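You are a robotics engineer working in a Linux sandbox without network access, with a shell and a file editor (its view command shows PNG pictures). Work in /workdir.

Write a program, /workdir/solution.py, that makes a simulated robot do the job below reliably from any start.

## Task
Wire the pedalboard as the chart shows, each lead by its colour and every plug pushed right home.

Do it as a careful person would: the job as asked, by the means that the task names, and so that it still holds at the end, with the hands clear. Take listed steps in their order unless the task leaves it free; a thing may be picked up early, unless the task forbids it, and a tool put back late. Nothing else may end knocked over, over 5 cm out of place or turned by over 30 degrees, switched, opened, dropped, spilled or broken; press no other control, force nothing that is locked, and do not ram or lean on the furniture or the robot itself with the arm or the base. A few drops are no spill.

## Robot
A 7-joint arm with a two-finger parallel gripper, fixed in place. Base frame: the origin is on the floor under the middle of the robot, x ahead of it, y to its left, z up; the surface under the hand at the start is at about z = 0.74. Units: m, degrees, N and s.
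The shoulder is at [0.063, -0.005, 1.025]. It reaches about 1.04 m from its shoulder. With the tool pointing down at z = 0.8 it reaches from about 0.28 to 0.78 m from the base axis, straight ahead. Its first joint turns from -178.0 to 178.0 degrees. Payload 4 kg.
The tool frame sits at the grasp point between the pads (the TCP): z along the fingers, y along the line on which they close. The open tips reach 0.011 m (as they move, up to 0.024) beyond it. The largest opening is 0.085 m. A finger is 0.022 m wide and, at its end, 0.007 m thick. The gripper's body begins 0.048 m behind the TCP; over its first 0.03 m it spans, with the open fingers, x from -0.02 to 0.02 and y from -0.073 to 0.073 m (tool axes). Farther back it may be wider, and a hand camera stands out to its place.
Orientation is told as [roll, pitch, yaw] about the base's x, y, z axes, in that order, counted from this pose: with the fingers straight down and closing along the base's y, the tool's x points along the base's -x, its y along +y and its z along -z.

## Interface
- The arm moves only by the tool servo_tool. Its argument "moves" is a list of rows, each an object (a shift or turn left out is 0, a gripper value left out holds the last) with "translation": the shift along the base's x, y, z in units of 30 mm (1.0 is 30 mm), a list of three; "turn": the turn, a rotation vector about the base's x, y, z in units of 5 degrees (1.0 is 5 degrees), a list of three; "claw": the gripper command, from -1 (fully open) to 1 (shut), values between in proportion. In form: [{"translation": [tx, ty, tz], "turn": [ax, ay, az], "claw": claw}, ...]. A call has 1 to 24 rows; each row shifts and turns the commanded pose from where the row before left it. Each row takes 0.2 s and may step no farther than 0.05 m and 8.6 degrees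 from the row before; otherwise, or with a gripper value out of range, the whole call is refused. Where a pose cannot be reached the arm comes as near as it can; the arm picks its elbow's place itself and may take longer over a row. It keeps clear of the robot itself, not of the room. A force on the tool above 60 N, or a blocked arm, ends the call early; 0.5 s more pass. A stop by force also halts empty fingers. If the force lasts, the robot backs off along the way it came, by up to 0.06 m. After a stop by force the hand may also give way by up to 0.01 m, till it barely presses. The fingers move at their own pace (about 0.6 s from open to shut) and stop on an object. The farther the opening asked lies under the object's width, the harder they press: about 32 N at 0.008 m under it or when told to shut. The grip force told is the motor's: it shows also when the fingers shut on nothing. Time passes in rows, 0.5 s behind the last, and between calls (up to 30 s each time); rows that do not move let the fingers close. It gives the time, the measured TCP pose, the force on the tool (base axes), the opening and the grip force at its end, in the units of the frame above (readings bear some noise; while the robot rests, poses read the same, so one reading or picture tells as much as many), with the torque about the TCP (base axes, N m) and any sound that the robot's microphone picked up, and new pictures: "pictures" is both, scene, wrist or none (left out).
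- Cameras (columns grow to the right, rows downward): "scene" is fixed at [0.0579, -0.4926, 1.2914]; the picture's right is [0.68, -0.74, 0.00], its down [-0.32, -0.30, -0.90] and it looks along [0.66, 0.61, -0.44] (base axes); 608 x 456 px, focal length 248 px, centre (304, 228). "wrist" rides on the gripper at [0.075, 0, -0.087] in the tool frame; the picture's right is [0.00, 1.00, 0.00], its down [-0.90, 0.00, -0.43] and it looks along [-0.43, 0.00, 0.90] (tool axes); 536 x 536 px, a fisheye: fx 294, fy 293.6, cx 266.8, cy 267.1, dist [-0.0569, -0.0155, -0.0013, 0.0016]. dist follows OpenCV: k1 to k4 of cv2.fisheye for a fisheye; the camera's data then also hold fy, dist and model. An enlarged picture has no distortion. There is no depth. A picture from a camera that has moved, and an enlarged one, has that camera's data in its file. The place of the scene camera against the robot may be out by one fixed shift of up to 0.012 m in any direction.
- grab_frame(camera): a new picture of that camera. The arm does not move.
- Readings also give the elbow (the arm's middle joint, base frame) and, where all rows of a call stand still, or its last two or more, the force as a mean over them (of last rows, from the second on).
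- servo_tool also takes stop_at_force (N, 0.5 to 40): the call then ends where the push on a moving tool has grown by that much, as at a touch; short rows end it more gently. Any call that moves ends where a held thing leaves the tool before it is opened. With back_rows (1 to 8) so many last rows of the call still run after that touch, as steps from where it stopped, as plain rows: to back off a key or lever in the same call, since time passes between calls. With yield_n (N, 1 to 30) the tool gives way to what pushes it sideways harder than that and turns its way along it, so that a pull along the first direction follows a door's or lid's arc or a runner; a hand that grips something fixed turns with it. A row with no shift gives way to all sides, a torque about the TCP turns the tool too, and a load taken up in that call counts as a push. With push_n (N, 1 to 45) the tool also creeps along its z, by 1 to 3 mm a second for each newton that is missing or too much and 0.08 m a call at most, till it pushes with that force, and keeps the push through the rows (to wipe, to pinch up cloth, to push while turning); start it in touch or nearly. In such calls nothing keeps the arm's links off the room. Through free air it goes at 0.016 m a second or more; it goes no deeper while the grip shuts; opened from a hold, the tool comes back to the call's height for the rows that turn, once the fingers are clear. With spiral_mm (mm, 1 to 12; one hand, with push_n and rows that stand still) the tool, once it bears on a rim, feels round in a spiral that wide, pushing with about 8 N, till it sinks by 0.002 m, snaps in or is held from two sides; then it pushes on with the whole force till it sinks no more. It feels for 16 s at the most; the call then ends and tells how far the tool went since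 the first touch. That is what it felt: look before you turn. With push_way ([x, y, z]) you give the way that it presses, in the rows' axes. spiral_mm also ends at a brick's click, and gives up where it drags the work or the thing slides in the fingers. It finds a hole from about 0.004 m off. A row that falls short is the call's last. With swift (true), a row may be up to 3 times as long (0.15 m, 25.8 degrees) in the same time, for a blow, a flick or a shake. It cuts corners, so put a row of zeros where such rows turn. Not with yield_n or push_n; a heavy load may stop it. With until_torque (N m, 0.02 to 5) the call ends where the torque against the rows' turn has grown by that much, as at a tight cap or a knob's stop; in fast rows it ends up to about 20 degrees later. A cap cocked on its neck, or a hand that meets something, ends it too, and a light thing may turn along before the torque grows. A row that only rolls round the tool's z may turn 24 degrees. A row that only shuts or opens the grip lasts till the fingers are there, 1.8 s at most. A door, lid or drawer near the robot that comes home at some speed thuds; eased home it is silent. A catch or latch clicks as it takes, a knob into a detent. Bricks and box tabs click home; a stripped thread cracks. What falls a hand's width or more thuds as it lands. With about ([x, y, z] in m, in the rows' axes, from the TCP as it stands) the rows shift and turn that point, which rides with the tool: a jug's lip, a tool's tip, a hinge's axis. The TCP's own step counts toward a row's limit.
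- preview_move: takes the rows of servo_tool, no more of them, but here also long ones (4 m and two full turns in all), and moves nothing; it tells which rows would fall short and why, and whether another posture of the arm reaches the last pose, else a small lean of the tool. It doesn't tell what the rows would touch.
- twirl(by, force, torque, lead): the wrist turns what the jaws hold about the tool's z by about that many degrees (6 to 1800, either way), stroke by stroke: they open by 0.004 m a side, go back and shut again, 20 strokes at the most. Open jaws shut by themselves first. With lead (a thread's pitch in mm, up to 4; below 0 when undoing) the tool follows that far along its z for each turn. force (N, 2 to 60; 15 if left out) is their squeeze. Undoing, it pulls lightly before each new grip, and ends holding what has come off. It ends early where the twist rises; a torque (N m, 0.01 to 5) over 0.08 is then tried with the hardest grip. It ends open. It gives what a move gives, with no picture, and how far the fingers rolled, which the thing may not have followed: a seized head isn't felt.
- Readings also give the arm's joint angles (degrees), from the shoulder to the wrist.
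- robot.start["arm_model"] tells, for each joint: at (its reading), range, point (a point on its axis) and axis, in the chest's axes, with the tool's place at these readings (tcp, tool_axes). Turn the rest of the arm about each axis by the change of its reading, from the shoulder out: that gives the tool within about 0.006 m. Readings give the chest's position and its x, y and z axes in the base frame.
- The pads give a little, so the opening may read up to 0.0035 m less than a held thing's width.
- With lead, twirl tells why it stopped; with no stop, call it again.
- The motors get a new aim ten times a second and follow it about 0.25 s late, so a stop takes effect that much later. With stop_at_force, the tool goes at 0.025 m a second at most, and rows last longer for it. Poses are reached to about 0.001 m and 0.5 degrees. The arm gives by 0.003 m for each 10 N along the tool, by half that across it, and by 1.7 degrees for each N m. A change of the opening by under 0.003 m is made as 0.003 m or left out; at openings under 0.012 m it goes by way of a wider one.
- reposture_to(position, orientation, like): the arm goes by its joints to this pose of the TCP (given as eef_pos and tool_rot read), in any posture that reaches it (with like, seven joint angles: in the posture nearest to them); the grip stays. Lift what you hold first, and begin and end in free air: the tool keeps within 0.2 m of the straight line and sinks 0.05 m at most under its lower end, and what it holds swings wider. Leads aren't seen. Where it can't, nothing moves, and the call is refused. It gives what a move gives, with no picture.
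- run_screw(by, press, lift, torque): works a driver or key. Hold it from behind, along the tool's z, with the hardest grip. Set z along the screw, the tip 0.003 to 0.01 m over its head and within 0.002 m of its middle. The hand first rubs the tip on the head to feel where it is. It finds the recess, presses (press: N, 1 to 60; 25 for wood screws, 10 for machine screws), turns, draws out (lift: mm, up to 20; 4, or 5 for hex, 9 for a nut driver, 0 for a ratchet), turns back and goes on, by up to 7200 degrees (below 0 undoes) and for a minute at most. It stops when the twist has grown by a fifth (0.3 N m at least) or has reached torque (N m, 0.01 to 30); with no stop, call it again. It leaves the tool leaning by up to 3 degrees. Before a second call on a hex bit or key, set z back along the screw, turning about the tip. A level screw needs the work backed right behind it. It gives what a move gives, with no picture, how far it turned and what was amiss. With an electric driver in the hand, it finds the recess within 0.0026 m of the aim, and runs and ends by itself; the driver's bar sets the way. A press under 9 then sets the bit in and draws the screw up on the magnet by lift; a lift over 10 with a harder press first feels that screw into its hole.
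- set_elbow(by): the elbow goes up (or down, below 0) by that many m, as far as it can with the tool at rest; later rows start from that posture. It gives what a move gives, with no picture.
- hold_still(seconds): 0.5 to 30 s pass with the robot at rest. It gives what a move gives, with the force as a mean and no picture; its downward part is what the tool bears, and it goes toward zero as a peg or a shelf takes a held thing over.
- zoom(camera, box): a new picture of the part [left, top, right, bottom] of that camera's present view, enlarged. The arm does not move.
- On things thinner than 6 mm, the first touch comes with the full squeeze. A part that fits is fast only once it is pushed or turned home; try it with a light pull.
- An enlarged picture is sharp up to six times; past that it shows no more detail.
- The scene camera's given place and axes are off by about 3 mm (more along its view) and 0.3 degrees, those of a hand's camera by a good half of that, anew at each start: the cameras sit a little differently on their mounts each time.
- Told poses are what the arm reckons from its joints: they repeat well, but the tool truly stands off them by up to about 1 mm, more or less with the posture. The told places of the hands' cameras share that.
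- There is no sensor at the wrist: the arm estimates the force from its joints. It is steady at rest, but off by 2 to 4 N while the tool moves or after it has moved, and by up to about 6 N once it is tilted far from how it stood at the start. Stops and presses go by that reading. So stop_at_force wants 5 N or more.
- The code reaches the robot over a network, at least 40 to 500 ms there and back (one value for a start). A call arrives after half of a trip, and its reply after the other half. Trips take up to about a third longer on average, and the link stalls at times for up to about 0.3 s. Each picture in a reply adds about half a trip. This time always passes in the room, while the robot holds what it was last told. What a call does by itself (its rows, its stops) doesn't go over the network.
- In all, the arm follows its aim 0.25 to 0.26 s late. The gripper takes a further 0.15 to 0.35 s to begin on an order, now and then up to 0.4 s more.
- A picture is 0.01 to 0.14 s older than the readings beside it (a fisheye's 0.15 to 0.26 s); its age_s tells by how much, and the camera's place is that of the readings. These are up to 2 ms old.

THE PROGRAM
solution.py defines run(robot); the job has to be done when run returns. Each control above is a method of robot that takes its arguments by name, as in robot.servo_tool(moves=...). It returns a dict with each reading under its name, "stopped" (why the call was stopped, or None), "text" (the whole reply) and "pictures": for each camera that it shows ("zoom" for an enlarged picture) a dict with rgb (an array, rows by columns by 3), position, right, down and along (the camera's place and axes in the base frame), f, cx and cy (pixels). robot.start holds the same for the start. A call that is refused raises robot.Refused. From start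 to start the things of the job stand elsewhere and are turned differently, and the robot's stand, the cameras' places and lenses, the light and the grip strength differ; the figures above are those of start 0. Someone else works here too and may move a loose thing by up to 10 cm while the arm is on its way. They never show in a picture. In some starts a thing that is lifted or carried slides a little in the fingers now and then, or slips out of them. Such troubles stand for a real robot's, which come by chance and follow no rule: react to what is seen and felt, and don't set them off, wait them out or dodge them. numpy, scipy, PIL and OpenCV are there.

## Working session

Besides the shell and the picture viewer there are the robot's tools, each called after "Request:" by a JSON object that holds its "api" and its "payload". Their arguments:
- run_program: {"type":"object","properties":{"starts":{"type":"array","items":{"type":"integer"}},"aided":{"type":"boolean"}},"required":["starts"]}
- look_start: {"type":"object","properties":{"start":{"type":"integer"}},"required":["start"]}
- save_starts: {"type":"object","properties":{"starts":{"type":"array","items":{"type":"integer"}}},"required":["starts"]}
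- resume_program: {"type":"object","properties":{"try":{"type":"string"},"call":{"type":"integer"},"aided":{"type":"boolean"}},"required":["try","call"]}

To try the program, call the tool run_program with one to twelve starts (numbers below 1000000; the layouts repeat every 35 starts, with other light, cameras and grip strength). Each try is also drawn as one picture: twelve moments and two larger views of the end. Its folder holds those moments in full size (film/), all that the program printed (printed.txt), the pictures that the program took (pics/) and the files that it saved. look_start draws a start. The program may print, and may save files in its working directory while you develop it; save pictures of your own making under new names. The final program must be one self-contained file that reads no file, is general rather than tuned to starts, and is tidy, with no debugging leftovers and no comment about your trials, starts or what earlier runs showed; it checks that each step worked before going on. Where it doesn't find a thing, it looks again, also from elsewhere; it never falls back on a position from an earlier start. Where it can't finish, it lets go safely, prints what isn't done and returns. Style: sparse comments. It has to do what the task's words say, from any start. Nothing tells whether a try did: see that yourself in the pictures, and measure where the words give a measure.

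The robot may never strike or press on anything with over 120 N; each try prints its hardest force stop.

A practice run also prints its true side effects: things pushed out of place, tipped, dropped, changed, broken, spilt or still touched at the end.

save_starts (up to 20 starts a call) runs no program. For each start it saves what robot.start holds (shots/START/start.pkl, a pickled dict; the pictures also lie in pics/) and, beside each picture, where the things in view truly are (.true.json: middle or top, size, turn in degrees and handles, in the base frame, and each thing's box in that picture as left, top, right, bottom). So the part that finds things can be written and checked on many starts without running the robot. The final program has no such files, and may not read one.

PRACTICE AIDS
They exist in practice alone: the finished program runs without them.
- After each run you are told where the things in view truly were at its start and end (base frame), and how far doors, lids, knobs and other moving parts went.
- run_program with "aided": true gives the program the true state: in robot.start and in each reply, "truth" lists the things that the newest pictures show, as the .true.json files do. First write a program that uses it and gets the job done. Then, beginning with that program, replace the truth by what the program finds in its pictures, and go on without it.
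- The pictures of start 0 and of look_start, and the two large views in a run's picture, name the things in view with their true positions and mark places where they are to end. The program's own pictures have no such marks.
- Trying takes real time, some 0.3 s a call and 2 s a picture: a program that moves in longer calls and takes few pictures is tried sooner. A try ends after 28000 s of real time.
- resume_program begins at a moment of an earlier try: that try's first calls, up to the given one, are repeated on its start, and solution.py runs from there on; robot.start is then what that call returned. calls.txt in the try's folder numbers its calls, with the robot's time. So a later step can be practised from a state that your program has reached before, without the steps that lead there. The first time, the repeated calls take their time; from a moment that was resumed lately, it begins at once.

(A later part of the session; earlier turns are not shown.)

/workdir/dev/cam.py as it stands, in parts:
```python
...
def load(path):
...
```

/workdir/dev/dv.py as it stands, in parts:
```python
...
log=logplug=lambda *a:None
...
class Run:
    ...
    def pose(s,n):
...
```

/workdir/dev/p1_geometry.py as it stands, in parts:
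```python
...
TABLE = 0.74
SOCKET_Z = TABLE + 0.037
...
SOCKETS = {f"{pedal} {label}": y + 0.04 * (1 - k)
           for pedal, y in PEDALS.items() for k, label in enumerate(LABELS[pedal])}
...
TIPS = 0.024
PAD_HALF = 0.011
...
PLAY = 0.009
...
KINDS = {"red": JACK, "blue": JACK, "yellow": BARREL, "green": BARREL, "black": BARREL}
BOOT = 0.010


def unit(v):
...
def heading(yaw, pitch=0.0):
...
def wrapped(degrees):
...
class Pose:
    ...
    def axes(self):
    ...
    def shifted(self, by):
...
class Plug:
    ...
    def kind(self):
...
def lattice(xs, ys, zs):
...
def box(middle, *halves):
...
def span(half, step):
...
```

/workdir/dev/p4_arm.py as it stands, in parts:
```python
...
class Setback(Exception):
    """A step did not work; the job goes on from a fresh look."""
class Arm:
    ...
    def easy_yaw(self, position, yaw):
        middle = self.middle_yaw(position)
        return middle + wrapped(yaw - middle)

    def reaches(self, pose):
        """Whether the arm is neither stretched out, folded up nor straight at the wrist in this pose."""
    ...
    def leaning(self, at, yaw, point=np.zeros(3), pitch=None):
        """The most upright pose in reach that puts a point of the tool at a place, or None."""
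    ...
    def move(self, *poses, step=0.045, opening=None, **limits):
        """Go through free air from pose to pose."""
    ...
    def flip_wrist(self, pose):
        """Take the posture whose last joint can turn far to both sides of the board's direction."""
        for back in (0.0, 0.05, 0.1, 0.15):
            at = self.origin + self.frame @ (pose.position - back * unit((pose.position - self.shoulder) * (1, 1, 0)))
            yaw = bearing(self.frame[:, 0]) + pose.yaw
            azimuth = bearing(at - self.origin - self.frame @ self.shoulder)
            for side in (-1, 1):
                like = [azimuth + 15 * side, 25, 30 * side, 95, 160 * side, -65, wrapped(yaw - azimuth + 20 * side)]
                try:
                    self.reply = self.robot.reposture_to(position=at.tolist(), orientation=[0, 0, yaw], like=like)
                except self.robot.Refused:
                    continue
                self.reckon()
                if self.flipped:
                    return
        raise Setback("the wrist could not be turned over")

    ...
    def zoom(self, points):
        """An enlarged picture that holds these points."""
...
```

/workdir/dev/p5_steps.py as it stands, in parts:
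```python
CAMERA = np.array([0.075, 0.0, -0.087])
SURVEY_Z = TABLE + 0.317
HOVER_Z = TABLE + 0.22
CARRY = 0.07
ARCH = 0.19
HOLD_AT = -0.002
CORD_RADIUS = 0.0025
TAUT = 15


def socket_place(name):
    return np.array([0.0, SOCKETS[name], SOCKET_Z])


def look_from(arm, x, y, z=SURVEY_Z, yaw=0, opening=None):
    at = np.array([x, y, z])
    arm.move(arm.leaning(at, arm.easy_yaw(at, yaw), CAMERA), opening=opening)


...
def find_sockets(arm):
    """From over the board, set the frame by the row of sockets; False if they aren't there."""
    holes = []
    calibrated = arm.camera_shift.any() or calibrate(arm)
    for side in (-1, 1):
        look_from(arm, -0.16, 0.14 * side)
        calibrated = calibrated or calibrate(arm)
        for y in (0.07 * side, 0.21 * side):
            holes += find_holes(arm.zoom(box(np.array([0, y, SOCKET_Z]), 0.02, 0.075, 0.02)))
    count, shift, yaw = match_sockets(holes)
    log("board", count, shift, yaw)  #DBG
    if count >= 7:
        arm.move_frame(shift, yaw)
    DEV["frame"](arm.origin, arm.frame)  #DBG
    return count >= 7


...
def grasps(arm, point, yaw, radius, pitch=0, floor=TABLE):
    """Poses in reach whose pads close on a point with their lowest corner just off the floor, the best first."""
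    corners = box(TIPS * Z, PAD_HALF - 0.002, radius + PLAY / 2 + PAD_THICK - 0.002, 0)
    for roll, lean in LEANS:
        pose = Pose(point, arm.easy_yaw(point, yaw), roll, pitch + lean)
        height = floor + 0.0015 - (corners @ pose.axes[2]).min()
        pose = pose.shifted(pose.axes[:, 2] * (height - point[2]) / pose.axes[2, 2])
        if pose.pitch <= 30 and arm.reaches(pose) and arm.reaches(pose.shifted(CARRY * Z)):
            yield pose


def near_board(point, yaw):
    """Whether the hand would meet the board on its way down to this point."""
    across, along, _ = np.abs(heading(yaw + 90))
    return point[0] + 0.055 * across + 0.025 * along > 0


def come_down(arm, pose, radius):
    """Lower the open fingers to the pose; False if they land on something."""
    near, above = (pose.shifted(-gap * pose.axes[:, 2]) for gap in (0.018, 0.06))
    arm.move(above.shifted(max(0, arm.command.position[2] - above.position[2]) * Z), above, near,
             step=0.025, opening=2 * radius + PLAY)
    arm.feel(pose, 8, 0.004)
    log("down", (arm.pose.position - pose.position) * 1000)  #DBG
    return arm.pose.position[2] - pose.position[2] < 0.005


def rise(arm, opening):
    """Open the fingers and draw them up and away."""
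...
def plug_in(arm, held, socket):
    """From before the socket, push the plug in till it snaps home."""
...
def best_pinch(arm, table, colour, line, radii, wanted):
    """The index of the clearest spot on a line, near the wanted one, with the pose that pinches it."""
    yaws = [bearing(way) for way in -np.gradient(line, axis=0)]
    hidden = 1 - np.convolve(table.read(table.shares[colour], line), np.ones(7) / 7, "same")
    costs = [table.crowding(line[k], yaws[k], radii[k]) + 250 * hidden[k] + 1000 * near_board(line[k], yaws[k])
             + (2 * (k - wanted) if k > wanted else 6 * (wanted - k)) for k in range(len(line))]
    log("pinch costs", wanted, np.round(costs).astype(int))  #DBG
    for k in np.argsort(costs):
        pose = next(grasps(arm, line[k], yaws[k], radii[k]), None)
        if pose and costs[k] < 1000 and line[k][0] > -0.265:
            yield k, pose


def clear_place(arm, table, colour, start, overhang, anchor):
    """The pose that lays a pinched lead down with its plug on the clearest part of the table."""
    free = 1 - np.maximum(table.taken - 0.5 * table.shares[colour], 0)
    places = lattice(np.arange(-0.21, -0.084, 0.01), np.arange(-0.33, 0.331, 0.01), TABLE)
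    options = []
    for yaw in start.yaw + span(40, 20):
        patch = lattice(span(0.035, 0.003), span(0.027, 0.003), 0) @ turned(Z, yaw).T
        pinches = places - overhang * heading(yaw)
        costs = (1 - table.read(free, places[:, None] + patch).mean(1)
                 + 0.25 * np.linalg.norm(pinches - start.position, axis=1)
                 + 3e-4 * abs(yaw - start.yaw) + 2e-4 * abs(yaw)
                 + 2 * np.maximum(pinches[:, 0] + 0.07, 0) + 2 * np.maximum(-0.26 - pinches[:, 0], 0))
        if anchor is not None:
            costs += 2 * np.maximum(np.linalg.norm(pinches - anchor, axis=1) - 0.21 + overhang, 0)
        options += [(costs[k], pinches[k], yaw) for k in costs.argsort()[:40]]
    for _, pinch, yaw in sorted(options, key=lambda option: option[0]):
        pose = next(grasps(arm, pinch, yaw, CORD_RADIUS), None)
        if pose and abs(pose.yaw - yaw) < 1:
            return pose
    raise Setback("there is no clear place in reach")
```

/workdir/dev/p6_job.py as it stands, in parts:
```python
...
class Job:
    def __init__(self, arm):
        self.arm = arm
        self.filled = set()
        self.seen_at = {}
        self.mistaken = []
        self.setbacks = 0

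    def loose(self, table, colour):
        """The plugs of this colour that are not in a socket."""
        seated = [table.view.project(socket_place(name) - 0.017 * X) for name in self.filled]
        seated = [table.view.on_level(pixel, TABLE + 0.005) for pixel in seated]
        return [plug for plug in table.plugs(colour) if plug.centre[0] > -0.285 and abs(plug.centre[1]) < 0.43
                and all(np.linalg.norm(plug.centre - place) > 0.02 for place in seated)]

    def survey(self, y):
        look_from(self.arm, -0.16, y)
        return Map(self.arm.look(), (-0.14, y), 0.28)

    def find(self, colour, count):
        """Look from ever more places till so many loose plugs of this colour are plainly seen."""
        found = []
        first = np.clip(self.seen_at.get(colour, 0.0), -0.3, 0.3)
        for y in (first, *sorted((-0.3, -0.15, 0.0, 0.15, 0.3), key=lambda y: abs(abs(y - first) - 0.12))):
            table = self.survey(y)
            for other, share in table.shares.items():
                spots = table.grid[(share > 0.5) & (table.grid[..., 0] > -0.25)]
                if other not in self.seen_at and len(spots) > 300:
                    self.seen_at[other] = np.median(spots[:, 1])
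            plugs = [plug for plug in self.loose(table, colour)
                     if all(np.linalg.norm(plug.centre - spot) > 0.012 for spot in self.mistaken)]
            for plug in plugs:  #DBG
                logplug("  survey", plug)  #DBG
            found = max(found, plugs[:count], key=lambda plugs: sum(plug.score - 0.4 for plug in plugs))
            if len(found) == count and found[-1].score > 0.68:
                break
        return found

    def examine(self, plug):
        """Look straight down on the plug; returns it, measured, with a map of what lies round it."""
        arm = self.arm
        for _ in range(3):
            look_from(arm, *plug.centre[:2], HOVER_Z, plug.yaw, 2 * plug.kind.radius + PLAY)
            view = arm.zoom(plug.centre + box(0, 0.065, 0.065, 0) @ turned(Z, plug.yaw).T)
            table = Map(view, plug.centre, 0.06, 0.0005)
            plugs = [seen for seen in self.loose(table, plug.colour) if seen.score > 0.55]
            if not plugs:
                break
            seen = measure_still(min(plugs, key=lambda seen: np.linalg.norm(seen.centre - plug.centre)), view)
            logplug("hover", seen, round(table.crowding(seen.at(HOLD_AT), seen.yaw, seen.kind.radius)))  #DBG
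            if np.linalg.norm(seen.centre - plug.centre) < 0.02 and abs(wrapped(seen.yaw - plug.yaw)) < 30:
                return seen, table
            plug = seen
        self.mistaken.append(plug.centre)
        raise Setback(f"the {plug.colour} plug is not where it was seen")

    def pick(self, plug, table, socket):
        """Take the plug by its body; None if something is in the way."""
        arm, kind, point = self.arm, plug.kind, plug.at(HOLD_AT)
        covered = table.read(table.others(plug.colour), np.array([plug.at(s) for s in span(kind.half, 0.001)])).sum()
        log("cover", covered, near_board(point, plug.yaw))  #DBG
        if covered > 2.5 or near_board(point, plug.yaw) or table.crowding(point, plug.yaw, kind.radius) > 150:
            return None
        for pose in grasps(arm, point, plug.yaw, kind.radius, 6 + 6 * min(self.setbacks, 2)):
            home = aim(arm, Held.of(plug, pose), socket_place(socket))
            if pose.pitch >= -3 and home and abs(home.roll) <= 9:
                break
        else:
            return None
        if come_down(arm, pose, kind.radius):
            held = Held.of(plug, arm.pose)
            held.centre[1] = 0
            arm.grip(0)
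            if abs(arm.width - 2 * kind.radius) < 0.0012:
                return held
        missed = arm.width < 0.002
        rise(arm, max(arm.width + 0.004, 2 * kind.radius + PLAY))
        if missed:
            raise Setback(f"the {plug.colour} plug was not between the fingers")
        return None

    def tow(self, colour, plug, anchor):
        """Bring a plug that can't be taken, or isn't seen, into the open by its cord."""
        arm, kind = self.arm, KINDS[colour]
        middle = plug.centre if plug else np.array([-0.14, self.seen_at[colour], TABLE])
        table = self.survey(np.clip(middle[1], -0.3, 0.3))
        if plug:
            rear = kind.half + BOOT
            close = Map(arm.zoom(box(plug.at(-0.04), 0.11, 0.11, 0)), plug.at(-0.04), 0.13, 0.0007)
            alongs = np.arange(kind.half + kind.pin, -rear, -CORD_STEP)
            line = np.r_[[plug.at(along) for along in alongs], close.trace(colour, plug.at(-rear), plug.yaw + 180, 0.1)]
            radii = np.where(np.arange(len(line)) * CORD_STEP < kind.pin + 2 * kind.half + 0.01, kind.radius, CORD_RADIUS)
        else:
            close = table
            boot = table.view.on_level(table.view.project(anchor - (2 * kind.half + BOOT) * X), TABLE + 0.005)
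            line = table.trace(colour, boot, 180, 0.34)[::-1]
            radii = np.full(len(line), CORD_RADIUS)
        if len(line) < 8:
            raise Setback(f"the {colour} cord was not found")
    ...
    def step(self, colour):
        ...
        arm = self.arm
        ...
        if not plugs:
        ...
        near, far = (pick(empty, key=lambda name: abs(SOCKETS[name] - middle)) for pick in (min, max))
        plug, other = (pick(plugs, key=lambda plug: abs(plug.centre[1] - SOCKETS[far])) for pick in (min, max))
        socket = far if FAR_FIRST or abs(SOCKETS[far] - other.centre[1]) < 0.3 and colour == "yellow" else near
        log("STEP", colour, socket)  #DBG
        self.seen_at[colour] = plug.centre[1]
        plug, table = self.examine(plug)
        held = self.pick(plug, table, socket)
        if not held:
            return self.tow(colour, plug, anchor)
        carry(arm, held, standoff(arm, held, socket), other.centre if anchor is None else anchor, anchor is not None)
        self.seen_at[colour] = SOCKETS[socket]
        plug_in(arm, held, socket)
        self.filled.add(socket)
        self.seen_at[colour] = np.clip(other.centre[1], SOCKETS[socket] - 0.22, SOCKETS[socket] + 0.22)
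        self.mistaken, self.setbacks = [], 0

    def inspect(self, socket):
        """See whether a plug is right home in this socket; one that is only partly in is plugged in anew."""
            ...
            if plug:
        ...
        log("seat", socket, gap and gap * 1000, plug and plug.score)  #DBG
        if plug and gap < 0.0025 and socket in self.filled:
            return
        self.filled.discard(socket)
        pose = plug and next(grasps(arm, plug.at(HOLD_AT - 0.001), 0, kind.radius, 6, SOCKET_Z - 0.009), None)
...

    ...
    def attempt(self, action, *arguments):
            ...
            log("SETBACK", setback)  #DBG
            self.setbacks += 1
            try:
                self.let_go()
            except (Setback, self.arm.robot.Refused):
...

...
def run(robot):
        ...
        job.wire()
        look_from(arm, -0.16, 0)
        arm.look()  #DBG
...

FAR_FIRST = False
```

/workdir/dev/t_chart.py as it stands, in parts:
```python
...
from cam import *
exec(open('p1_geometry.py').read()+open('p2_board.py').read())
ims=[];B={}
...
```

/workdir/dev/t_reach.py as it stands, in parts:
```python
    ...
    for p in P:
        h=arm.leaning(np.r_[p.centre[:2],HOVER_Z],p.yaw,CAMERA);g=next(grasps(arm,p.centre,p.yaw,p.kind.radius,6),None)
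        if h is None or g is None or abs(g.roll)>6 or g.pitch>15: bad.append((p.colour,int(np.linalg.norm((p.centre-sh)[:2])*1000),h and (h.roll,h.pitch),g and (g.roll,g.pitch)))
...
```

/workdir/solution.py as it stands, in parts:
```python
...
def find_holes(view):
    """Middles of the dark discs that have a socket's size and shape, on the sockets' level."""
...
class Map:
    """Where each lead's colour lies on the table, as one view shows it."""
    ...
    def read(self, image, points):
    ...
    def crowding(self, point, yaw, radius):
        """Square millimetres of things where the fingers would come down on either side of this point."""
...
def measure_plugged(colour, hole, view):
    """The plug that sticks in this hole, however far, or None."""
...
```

View /workdir/pics/a.png

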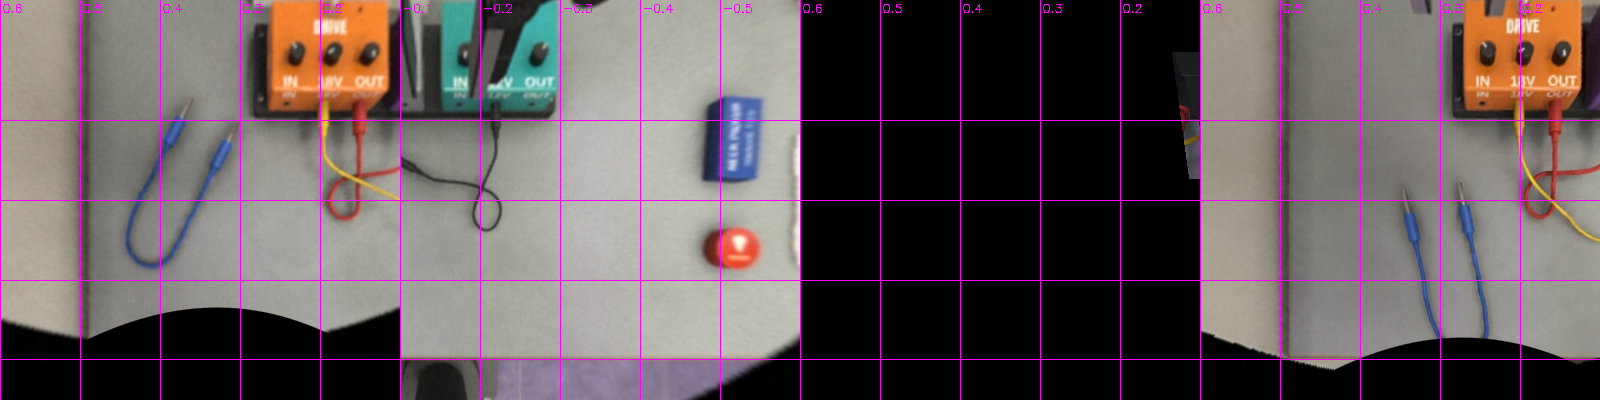

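```bash
cd /workdir/dev && python3 - <<'E'
def sub(f,*pairs):
    s=open(f).read()
    for a,b in pairs:
        assert s.count(a)==1,(f,a,s.count(a))
        s=s.replace(a,b)
    open(f,'w').write(s)
sub('p4_arm.py',('        return middle + wrapped(yaw - middle)\n','        return middle + np.clip(wrapped(yaw - middle), -165, 165)\n'))
sub('p1_geometry.py',('BOOT = 0.010\n','BOOT = 0.010\nLENGTHS = {"red": 0.28, "blue": 0.35, "yellow": 0.39, "green": 0.315, "black": 0.295}\n'))
sub('p5_steps.py',
('''SURVEY_Z = TABLE + 0.317
HOVER_Z = TABLE + 0.22
''','''SURVEY = 0.317
HOVER = 0.22
'''),
('HOLD_AT = -0.002','HOLD_AT = -0.003'),
('''TAUT = 15
''','''TAUT = 15
HAND_POINTS = np.concatenate([lattice(x + span(dx, dx), span(dy, dy / 2), z) for x, dx, dy, z in (
    (0, PAD_HALF, 0.02, TIPS), (0, PAD_HALF, 0.022, -0.01), (0, 0.013, 0.038, -0.026),
    (0, 0.02, 0.06, -0.048), (0, 0.04, 0.065, -0.09), (0.075, 0.02, 0.03, -0.072))])
OBSTACLES = np.array([((-0.008, 0.12), (-0.295, 0.295), (0, TABLE + 0.025)),
                      ((-0.002, 0.12), (-0.274, 0.274), (0, TABLE + 0.066)),
                      ((0.015, 0.12), (-0.265, 0.265), (0, TABLE + 0.085)),
                      ((0.12, 1), (-0.23, 0.23), (0, 2)),
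                      ((-1, 1), (0.47, 1), (0, 2))])
'''),
('''def look_from(arm, x, y, z=SURVEY_Z, yaw=0, opening=None):
    at = np.array([x, y, z])
    arm.move(arm.leaning(at, arm.easy_yaw(at, yaw), CAMERA), opening=opening)
''','''def look_down(arm, x, y, distance=SURVEY, yaw=0, opening=None):
    """Bring the camera this far from a place on the table, as nearly over it as the arm reaches."""
    at = np.array([x, y, TABLE])
    arm.move(arm.leaning(at, arm.easy_yaw(at, yaw), CAMERA + distance * Z), opening=opening)
'''),
('look_from(arm, -0.16, 0.14 * side)','look_down(arm, -0.16, 0.14 * side)'),
('''        if pose.pitch <= 30 and arm.reaches(pose) and arm.reaches(pose.shifted(CARRY * Z)):
            yield pose


def near_board(point, yaw):
    """Whether the hand would meet the board on its way down to this point."""
    across, along, _ = np.abs(heading(yaw + 90))
    return point[0] + 0.055 * across + 0.025 * along > 0
''','''        bites = abs(roll) < 1400 * radius and pose.pitch <= 27
        if bites and arm.reaches(pose) and arm.reaches(pose.shifted(CARRY * Z)) and not collides(pose):
            yield pose


def collides(pose):
    """Whether the hand would meet the board, the chart or the wall."""
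    points = (pose.position + HAND_POINTS @ pose.axes.T)[:, None]
    return ((points > OBSTACLES[..., 0]) & (points < OBSTACLES[..., 1])).all(2).any()
'''),
('''    near, above = (pose.shifted(-gap * pose.axes[:, 2]) for gap in (0.018, 0.06))
    arm.move(above.shifted(max(0, arm.command.position[2] - above.position[2]) * Z), above, near,
             step=0.025, opening=2 * radius + PLAY)
''','''    arm.move(*(pose.shifted(-gap * pose.axes[:, 2]) for gap in (0.1, 0.018)), step=0.025, opening=2 * radius + PLAY)
'''),
(''' + 250 * hidden[k] + 1000 * near_board(line[k], yaws[k])
''',''' + 250 * hidden[k]
'''),
('''        if pose and costs[k] < 1000 and line[k][0] > -0.265:''','''        if pose and abs(pose.pitch) <= 18 and line[k][0] > -0.28:'''),
('''                 + 3e-4 * abs(yaw - start.yaw) + 2e-4 * abs(yaw)
''','''                 + 3e-4 * abs(yaw - start.yaw) + 2e-4 * abs(yaw)
                 + 2 * np.maximum(np.linalg.norm((places - arm.shoulder)[:, :2], axis=1) - 0.68, 0)
'''),
)
sub('p6_job.py',
('plug.centre[0] > -0.285 and abs(plug.centre[1]) < 0.43','plug.centre[0] > -0.3 and abs(plug.centre[1]) < 0.47'),
('look_from(self.arm, -0.16, y)','look_down(self.arm, -0.15, y)'),
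('''        for y in (first, *sorted((-0.3, -0.15, 0.0, 0.15, 0.3), key=lambda y: abs(abs(y - first) - 0.12))):
''','''        others = [y for y in span(0.3, 0.15) if abs(y - first) > 0.05]
        for y in (first, *sorted(others, key=lambda y: abs(y - first))):
'''),
('look_from(arm, *plug.centre[:2], HOVER_Z, plug.yaw,','look_down(arm, *plug.centre[:2], HOVER, plug.yaw,'),
('''        log("cover", covered, near_board(point, plug.yaw))  #DBG
        if covered > 2.5 or near_board(point, plug.yaw) or table.crowding(point, plug.yaw, kind.radius) > 150:
''','''        log("cover", covered)  #DBG
        if covered > 2.5 or table.crowding(point, plug.yaw, kind.radius) > 135:
'''),
('''            if pose.pitch >= -3 and home and abs(home.roll) <= 9:
                break
        else:
            return None
''','''            if pose.pitch >= -3 and abs(wrapped(pose.yaw - plug.yaw)) < 5 and home and abs(home.roll) <= 12:
                break
        else:
            log("no grasp")  #DBG
            return None
        log("grasp", pose.roll, pose.pitch)  #DBG
'''),
('''        missed = arm.width < 0.002
        rise(arm, max(arm.width + 0.004, 2 * kind.radius + PLAY))
        if missed:
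            raise Setback(f"the {plug.colour} plug was not between the fingers")
        return None
''','''        self.blocked = arm.width > 0.002
        rise(arm, max(arm.width + 0.004, 2 * kind.radius + PLAY))
        raise Setback(f"the fingers did not close on the {plug.colour} plug alone")
'''),
('''        self.setbacks = 0

    def loose''','''        self.setbacks = 0
        self.blocked = False

    def loose'''),
('''plug.yaw + 180, 0.1)]''','''plug.yaw + 180, 0.12)]'''),
('''close = Map(arm.zoom(box(plug.at(-0.04), 0.11, 0.11, 0)), plug.at(-0.04), 0.13, 0.0007)''','''close = Map(arm.zoom(box(plug.at(-0.05), 0.12, 0.12, 0)), plug.at(-0.05), 0.13, 0.0007)'''),
('''        arm, kind = self.arm, KINDS[colour]
        middle =''','''        arm, kind = self.arm, KINDS[colour]
        self.blocked = False
        middle ='''),
('''            self.mistaken = []
            if anchor is None:
                raise Setback(f"no {colour} plug was found")
            return self.tow(colour, None, anchor)
''','''            self.mistaken = []
            if any(self.inspect(name) for name in empty):
                return None
            if anchor is None:
                raise Setback(f"no {colour} plug was found")
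            return self.tow(colour, None, anchor)
'''),
('''        plug, other = (pick(plugs, key=lambda plug: abs(plug.centre[1] - SOCKETS[far])) for pick in (min, max))
        socket = far if FAR_FIRST or abs(SOCKETS[far] - other.centre[1]) < 0.3 and colour == "yellow" else near
''','''        spans = max(np.linalg.norm(plug.centre - socket_place(far)) for plug in plugs) < LENGTHS[colour] - 0.06
        socket = far if spans else near
        plug, other = (pick(plugs, key=lambda plug: abs(plug.centre[1] - SOCKETS[socket])) for pick in (min, max))
'''),
('''        held = self.pick(plug, table, socket)
        if not held:
''','''        held = not self.blocked and self.pick(plug, table, socket)
        if not held:
'''),
('''        for side in (-1, 1):
            look_from(arm, -0.08, hole[1] + 0.04 * side, HOVER_Z + 0.01)
            plug = measure_plugged(colour, hole, arm.zoom(box(hole - 0.035 * X, 0.04, 0.02, 0)))
            if plug:
                break
''','''        for x, y in ((-0.08, -0.03), (-0.11, 0.05), (-0.11, -0.05)):
            look_down(arm, x, hole[1] + y, HOVER + 0.03)
            view = arm.zoom(box(hole - 0.035 * X, 0.045, 0.02, 0))
            plug = measure_plugged(colour, hole, view)
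            if plug or any(np.linalg.norm(found - hole) < 0.005 for found in find_holes(view)):
                break
        else:
            log("seat unseen", socket)  #DBG
            return socket in self.filled
'''),
('''        if plug and gap < 0.0025 and socket in self.filled:
            return
''','''        if plug and gap < 0.0025 and socket in self.filled:
            return True
'''),
('''            plug_in(arm, held, socket)
            self.filled.add(socket)

    def let_go''','''            plug_in(arm, held, socket)
            self.filled.add(socket)
        return socket in self.filled

    def let_go'''),
('''            self.setbacks += 1
''','''            self.setbacks += 1
            self.blocked |= self.setbacks % 3 == 0
'''),
('''                self.mistaken, self.setbacks = [], 0
                for _ in range(8):''','''                self.mistaken, self.setbacks, self.blocked = [], 0, False
                for _ in range(10):'''),
('look_from(arm, -0.16, 0)','look_down(arm, -0.15, 0)'),
('''

FAR_FIRST = False
''',''),
)
E
cat > sub.py <<'E'
def sub(f,*pairs):
    f='/workdir/dev/'+f
    s=open(f).read()
    for a,b in pairs:
        assert s.count(a)==1,(f,a,s.count(a))
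        s=s.replace(a,b)
    open(f,'w').write(s)
E
cat > undefined.py <<'E'
import ast,builtins,symtable
src=open('/workdir/solution.py').read()
top=symtable.symtable(src,'s','exec')
defined={s.get_name() for s in top.get_symbols() if s.is_assigned() or s.is_imported() or s.is_namespace()}|set(dir(builtins))
used=set()
def walk(t):
    for s in t.get_symbols():
        if s.is_global() and s.is_referenced():
            used.add(s.get_name())
            if s.get_name() not in defined: print('undefined',s.get_name(),'in',t.get_name())
    for c in t.get_children(): walk(c)
walk(top)
used|={s.get_name() for s in top.get_symbols() if s.is_referenced()}
print('unused',sorted(defined-set(dir(builtins))-used))
print('long',[i+1 for i,l in enumerate(src.split('\n')) if len(l)>120 and '#DBG' not in l][:30])
E
python3 build.py && python3 undefined.py; sed -i 's/h=arm.leaning(np.r_\[p.centre\[:2\],HOVER_Z\],p.yaw,CAMERA)/h=arm.leaning(np.r_[p.centre[:2],TABLE],p.yaw,CAMERA+HOVER*Z)/' t_reach.py; python3 t_reach.py | grep "\[" | cut -c1-3,100-
python3 - <<'E'
from dv import *
L=pickle.load(open('layouts.pkl','rb'))
class A(Arm):
    def __init__(s,sh): s._s=sh
    shoulder=property(lambda s:s._s)
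    def easy_yaw(s,p,y): return y
for s,(sh,P) in L.items():
    a=A(sh);out=[]
    for x,y,d in [(-0.15,0.3,SURVEY),(-0.15,-0.3,SURVEY),(-0.15,0,SURVEY),(-0.11,0.26,HOVER+.03)]:
        p=a.leaning(np.array([x,y,TABLE]),0,CAMERA+d*Z);out.append(p and (p.roll,p.pitch))
    g=[next(grasps(a,socket_place(n)+np.array([-0.017,0,0]),0,0.0055,6,SOCKET_Z-0.009),None) for n in ('DRIVE 18V','DELAY 12V')]
    if s in (1,5,11,16,26,32): print(s,out,[q and (q.roll,q.pitch) for q in g])
E
```

```text
1298 lines
unused ['LABELS', '_time', 'resumed', 'run']
long [392, 400, 1068, 1069, 1213, 1217, 1225, 1236, 1237, 1267, 1268, 1288]
 1 28 [('blue', 827, (15, 24), None), ('blue', 767, (9, 15), (9, 15))]
 4 25 [('green', 605, (0, 0), None)]
 9 20 [('green', 645, (0, 6), None)]
10 29 [('green', 607, (0, 0), None)]
14 34 [('green', 652, (0, 6), None)]
18 19 [('blue', 751, (6, 18), (3, 18))]
25 -2 [('blue', 793, (6, 24), (3, 21)), ('blue', 755, (0, 21), (-3, 18))]
27  4 [('blue', 774, (6, 21), (3, 18))]
29 17 [('green', 627, (0, 3), None)]
32  7 [('blue', 795, (6, 24), (3, 21))]
1 [(3, 9), (0, 0), (0, 0), (3, 9)] [(0, 9), (0, 6)]
5 [(3, 6), (0, 0), (0, 0), (0, 6)] [(0, 6), (0, 6)]
11 [(0, 9), (0, 0), (0, 0), (3, 6)] [(0, 9), (0, 6)]
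16 [(3, 15), (0, 0), (0, 0), (3, 12)] [(0, 12), (0, 6)]
26 [(0, 0), (0, 0), (0, 0), (0, 0)] [(0, 6), (0, 6)]
32 [(3, 12), (0, 0), (0, 0), (3, 9)] [(0, 12), (0, 6)]
```

Request:
{"api": "run_program", "payload": {"starts": [1,0,4,14,25,27], "aided": true}}

```text
start 1: the program ran to its end; ended at 595 s after 231 calls; force stops 0; side effects: none; picture: runs/013_start1/film.png
truly, at the start (base frame, m): red patch lead middle [0.321, 0.281, 0.745]; red jack plug middle [0.329, 0.382, 0.747], turned -22.0 degrees; red jack plug middle [0.386, 0.356, 0.747], turned -23.0 degrees; blue patch lead middle [-0.013, 0.763, 0.743]; blue jack plug middle [0.082, 0.828, 0.747], turned -72.0 degrees; blue jack plug middle [0.102, 0.767, 0.747], turned -72.0 degrees; yellow power lead middle [0.335, 0.365, 0.742]; yellow power plug middle [0.363, 0.476, 0.745], turned -31.0 degrees; yellow power plug middle [0.418, 0.443, 0.745], turned -31.0 degrees; green power lead middle [0.424, 0.247, 0.743]; green power plug middle [0.501, 0.306, 0.745], turned -71.0 degrees; green power plug middle [0.522, 0.245, 0.745], turned -71.0 degrees; black power lead middle [0.172, 0.486, 0.743]; black power plug middle [0.165, 0.578, 0.745], turned -16.0 degrees; black power plug middle [0.227, 0.561, 0.745], turned -16.0 degrees
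truly, at the end (base frame, m): red patch lead middle [0.183, 0.624, 0.762]; red jack plug middle [0.272, 0.64, 0.777], turned -46.0 degrees; red jack plug middle [0.23, 0.682, 0.777], turned -45.0 degrees; blue patch lead middle [0.338, 0.451, 0.767]; blue jack plug middle [0.47, 0.442, 0.777], turned -45.0 degrees; blue jack plug middle [0.329, 0.583, 0.777], turned -45.0 degrees; yellow power lead middle [0.225, 0.564, 0.767]; yellow power plug middle [0.366, 0.536, 0.777], turned -45.0 degrees; yellow power plug middle [0.196, 0.706, 0.777], turned -45.0 degrees; green power lead middle [0.294, 0.508, 0.764]; green power plug middle [0.394, 0.507, 0.777], turned -45.0 degrees; green power plug middle [0.295, 0.606, 0.777], turned -45.0 degrees; black power lead middle [0.412, 0.386, 0.771]; black power plug middle [0.493, 0.408, 0.777], turned -45.0 degrees; black power plug middle [0.422, 0.479, 0.778], turned -45.0 degrees; wiring chart middle [0.465, 0.782, 0.873], turned -46.0 degrees
Trying again: the fingers did not close on the yellow plug alone
All ten plugs are home.

start 0: the program ran to its end; ended at 499 s after 192 calls; force stops 0; side effects: none; picture: runs/013_start0/film.png
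truly, at the start (base frame, m): red patch lead middle [0.295, 0.131, 0.744]; red jack plug middle [0.394, 0.148, 0.747], turned -99.0 degrees; red jack plug middle [0.384, 0.085, 0.747], turned -99.0 degrees; blue patch lead middle [0.302, 0.358, 0.743]; blue jack plug middle [0.391, 0.431, 0.747], turned -67.0 degrees; blue jack plug middle [0.416, 0.372, 0.747], turned -67.0 degrees; yellow power lead middle [0.378, 0.028, 0.742]; yellow power plug middle [0.475, 0.089, 0.745], turned -74.0 degrees; yellow power plug middle [0.493, 0.028, 0.745], turned -74.0 degrees; green power lead middle [0.384, -0.13, 0.743]; green power plug middle [0.48, -0.145, 0.745], turned -118.0 degrees; green power plug middle [0.451, -0.202, 0.745], turned -118.0 degrees; black power lead middle [0.389, 0.286, 0.743]; black power plug middle [0.481, 0.298, 0.745], turned -103.0 degrees; black power plug middle [0.467, 0.235, 0.745], turned -103.0 degrees; wiring chart middle [0.785, 0.155, 0.873], turned -94.0 degrees
truly, at the end (base frame, m): red patch lead middle [0.469, 0.311, 0.763]; red jack plug middle [0.545, 0.26, 0.777], turned -91.0 degrees; red jack plug middle [0.545, 0.32, 0.777], turned -90.0 degrees; blue patch lead middle [0.456, 0.08, 0.767]; blue jack plug middle [0.545, -0.02, 0.777], turned -90.0 degrees; blue jack plug middle [0.545, 0.18, 0.777], turned -89.0 degrees; yellow power lead middle [0.458, 0.239, 0.768]; yellow power plug middle [0.538, 0.12, 0.777], turned -90.0 degrees; yellow power plug middle [0.538, 0.36, 0.778], turned -90.0 degrees; green power lead middle [0.467, 0.151, 0.764]; green power plug middle [0.538, 0.08, 0.777], turned -90.0 degrees; green power plug middle [0.538, 0.22, 0.778], turned -90.0 degrees; black power lead middle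 [0.468, -0.019, 0.763]; black power plug middle [0.538, -0.06, 0.778], turned -90.0 degrees; black power plug middle [0.538, 0.04, 0.777], turned -89.0 degrees; wiring chart middle [0.785, 0.155, 0.873], turned -94.0 degrees
All ten plugs are home.

start 4: the program ran to its end; ended at 482 s after 207 calls; force stops 0; side effects: none; picture: runs/013_start4/film.png
truly, at the start (base frame, m): red patch lead middle [0.32, 0.333, 0.744]; red jack plug middle [0.342, 0.431, 0.747], turned -32.0 degrees; red jack plug middle [0.397, 0.397, 0.747], turned -31.0 degrees; blue patch lead middle [0.003, 0.485, 0.742]; blue jack plug middle [0.012, 0.599, 0.747], turned -21.0 degrees; blue jack plug middle [0.072, 0.577, 0.747], turned -21.0 degrees; yellow power lead middle [0.212, 0.491, 0.743]; yellow power plug middle [0.265, 0.589, 0.745], turned -41.0 degrees; yellow power plug middle [0.313, 0.547, 0.745], turned -41.0 degrees; green power lead middle [0.479, 0.283, 0.743]; green power plug middle [0.56, 0.337, 0.745], turned -75.0 degrees; green power plug middle [0.577, 0.275, 0.745], turned -75.0 degrees; black power lead middle [0.167, 0.434, 0.743]; black power plug middle [0.212, 0.515, 0.745], turned -49.0 degrees; black power plug middle [0.254, 0.467, 0.745], turned -49.0 degrees; pick tin middle [0.595, 0.1, 0.749], turned -45.0 degrees
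truly, at the end (base frame, m): red patch lead middle [0.183, 0.625, 0.763]; red jack plug middle [0.272, 0.64, 0.777], turned -46.0 degrees; red jack plug middle [0.23, 0.682, 0.777], turned -45.0 degrees; blue patch lead middle [0.337, 0.449, 0.767]; blue jack plug middle [0.47, 0.442, 0.777], turned -45.0 degrees; blue jack plug middle [0.329, 0.583, 0.777], turned -44.0 degrees; yellow power lead middle [0.216, 0.559, 0.759]; yellow power plug middle [0.196, 0.705, 0.777], turned -45.0 degrees; yellow power plug middle [0.366, 0.536, 0.778], turned -45.0 degrees; green power lead middle [0.294, 0.508, 0.764]; green power plug middle [0.394, 0.507, 0.777], turned -45.0 degrees; green power plug middle [0.295, 0.606, 0.778], turned -45.0 degrees; black power lead middle [0.416, 0.389, 0.761]; black power plug middle [0.493, 0.408, 0.778], turned -44.0 degrees; black power plug middle [0.423, 0.479, 0.777], turned -45.0 degrees; wiring chart middle [0.54, 0.72, 0.873], turned -44.0 degrees
All ten plugs are home.

start 14: the program ran to its end; ended at 428 s after 191 calls; force stops 0; side effects: none; picture: runs/013_start14/film.png
truly, at the start (base frame, m): red patch lead middle [0.334, 0.317, 0.744]; red jack plug middle [0.391, 0.4, 0.747], turned -53.0 degrees; red jack plug middle [0.429, 0.349, 0.747], turned -53.0 degrees; blue patch lead middle [0.026, 0.67, 0.743]; blue jack plug middle [0.129, 0.721, 0.747], turned -80.0 degrees; blue jack plug middle [0.14, 0.658, 0.747], turned -80.0 degrees; yellow power lead middle [0.243, 0.531, 0.742]; yellow power plug middle [0.295, 0.633, 0.745], turned -43.0 degrees; yellow power plug middle [0.341, 0.59, 0.745], turned -43.0 degrees; green power lead middle [0.562, 0.262, 0.743]; green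 power plug middle [0.623, 0.338, 0.745], turned -58.0 degrees; green power plug middle [0.657, 0.283, 0.745], turned -58.0 degrees; black power lead middle [0.161, 0.561, 0.743]; black power plug middle [0.222, 0.63, 0.745], turned -61.0 degrees; black power plug middle [0.253, 0.574, 0.746], turned -62.0 degrees
truly, at the end (base frame, m): red patch lead middle [0.254, 0.622, 0.762]; red jack plug middle [0.343, 0.64, 0.777], turned -46.0 degrees; red jack plug middle [0.301, 0.682, 0.777], turned -44.0 degrees; blue patch lead middle [0.408, 0.45, 0.768]; blue jack plug middle [0.541, 0.442, 0.777], turned -45.0 degrees; blue jack plug middle [0.4, 0.583, 0.777], turned -44.0 degrees; yellow power lead middle [0.289, 0.556, 0.759]; yellow power plug middle [0.267, 0.705, 0.778], turned -44.0 degrees; yellow power plug middle [0.437, 0.536, 0.777], turned -45.0 degrees; green power lead middle [0.365, 0.508, 0.764]; green power plug middle [0.465, 0.507, 0.777], turned -45.0 degrees; green power plug middle [0.366, 0.606, 0.778], turned -45.0 degrees; black power lead middle [0.487, 0.388, 0.761]; black power plug middle [0.564, 0.408, 0.777], turned -44.0 degrees; black power plug middle [0.493, 0.479, 0.777], turned -45.0 degrees; wiring chart middle [0.565, 0.737, 0.873], turned -45.0 degrees
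All ten plugs are home.

start 25: the program ran to its end; ended at 446 s after 189 calls; force stops 0; side effects: none; picture: runs/013_start25/film.png
truly, at the start (base frame, m): red patch lead middle [0.438, 0.244, 0.744]; red jack plug middle [0.436, 0.345, 0.747], turned -18.0 degrees; red jack plug middle [0.497, 0.326, 0.747], turned -17.0 degrees; blue patch lead middle [0.115, 0.681, 0.743]; blue jack plug middle [0.171, 0.782, 0.747], turned -46.0 degrees; blue jack plug middle [0.216, 0.736, 0.747], turned -46.0 degrees; yellow power lead middle [0.265, 0.337, 0.742]; yellow power plug middle [0.308, 0.444, 0.745], turned -38.0 degrees; yellow power plug middle [0.358, 0.404, 0.745], turned -38.0 degrees; green power lead middle [0.576, 0.129, 0.743]; green power plug middle [0.566, 0.226, 0.745], turned -13.0 degrees; green power plug middle [0.628, 0.212, 0.745], turned -13.0 degrees; black power lead middle [0.191, 0.474, 0.743]; black power plug middle [0.261, 0.536, 0.745], turned -69.0 degrees; black power plug middle [0.284, 0.476, 0.745], turned -69.0 degrees; wiring chart middle [0.597, 0.667, 0.873], turned -44.0 degrees
truly, at the end (base frame, m): red patch lead middle [0.254, 0.552, 0.761]; red jack plug middle [0.343, 0.569, 0.777], turned -46.0 degrees; red jack plug middle [0.301, 0.612, 0.777], turned -45.0 degrees; blue patch lead middle [0.408, 0.38, 0.767]; blue jack plug middle [0.541, 0.371, 0.777], turned -45.0 degrees; blue jack plug middle [0.4, 0.513, 0.777], turned -45.0 degrees; yellow power lead middle [0.288, 0.487, 0.759]; yellow power plug middle [0.267, 0.635, 0.777], turned -45.0 degrees; yellow power plug middle [0.437, 0.465, 0.777], turned -46.0 degrees; green power lead middle [0.364, 0.437, 0.764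]; green power plug middle [0.465, 0.437, 0.777], turned -45.0 degrees; green power plug middle [0.366, 0.536, 0.778], turned -45.0 degrees; black power lead middle [0.484, 0.321, 0.761]; black power plug middle [0.564, 0.338, 0.777], turned -46.0 degrees; black power plug middle [0.493, 0.408, 0.777], turned -45.0 degrees; wiring chart middle [0.597, 0.667, 0.873], turned -44.0 degrees
All ten plugs are home.

start 27: the program ran to its end; ended at 697 s after 326 calls; force stops 0; side effects: none; picture: runs/013_start27/film.png
truly, at the start (base frame, m): red patch lead middle [0.21, 0.354, 0.745]; red jack plug middle [0.254, 0.444, 0.747], turned -44.0 degrees; red jack plug middle [0.3, 0.399, 0.747], turned -45.0 degrees; blue patch lead middle [0.007, 0.666, 0.743]; blue jack plug middle [0.056, 0.77, 0.747], turned -42.0 degrees; blue jack plug middle [0.104, 0.728, 0.747], turned -42.0 degrees; yellow power lead middle [0.285, 0.398, 0.742]; yellow power plug middle [0.35, 0.492, 0.745], turned -51.0 degrees; yellow power plug middle [0.391, 0.442, 0.745], turned -51.0 degrees; green power lead middle [0.383, 0.319, 0.743]; green power plug middle [0.413, 0.411, 0.745], turned -37.0 degrees; green power plug middle [0.464, 0.373, 0.745], turned -37.0 degrees; black power lead middle [0.092, 0.532, 0.743]; black power plug middle [0.166, 0.59, 0.745], turned -72.0 degrees; black power plug middle [0.185, 0.529, 0.745], turned -72.0 degrees; pick tin middle [0.595, 0.1, 0.749], turned -45.0 degrees
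truly, at the end (base frame, m): red patch lead middle [0.183, 0.623, 0.761]; red jack plug middle [0.272, 0.64, 0.777], turned -46.0 degrees; red jack plug middle [0.23, 0.682, 0.777], turned -44.0 degrees; blue patch lead middle [0.337, 0.45, 0.767]; blue jack plug middle [0.47, 0.442, 0.777], turned -45.0 degrees; blue jack plug middle [0.329, 0.583, 0.777], turned -45.0 degrees; yellow power lead middle [0.215, 0.563, 0.765]; yellow power plug middle [0.366, 0.536, 0.777], turned -46.0 degrees; yellow power plug middle [0.196, 0.705, 0.777], turned 135.0 degrees; green power lead middle [0.292, 0.511, 0.763]; green power plug middle [0.394, 0.507, 0.776], turned -45.0 degrees; green power plug middle [0.295, 0.606, 0.777], turned -45.0 degrees; black power lead middle [0.412, 0.393, 0.76]; black power plug middle [0.493, 0.408, 0.776], turned -46.0 degrees; black power plug middle [0.422, 0.479, 0.776], turned -46.0 degrees; wiring chart middle [0.591, 0.668, 0.873], turned -43.0 degrees
Trying again: a place is out of reach
Trying again: the yellow plug is not where it was seen
Trying again: stopped in row 2: the force on the tool changed by as much as was asked; the commanded pose now lies on the row's line, as far along as the tool got
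Trying again: the fingers did not close on the yellow lead alone
Trying again: the fingers did not close on the green plug alone
Trying again: the fingers did not close on the green plug alone
All ten plugs are home.
```

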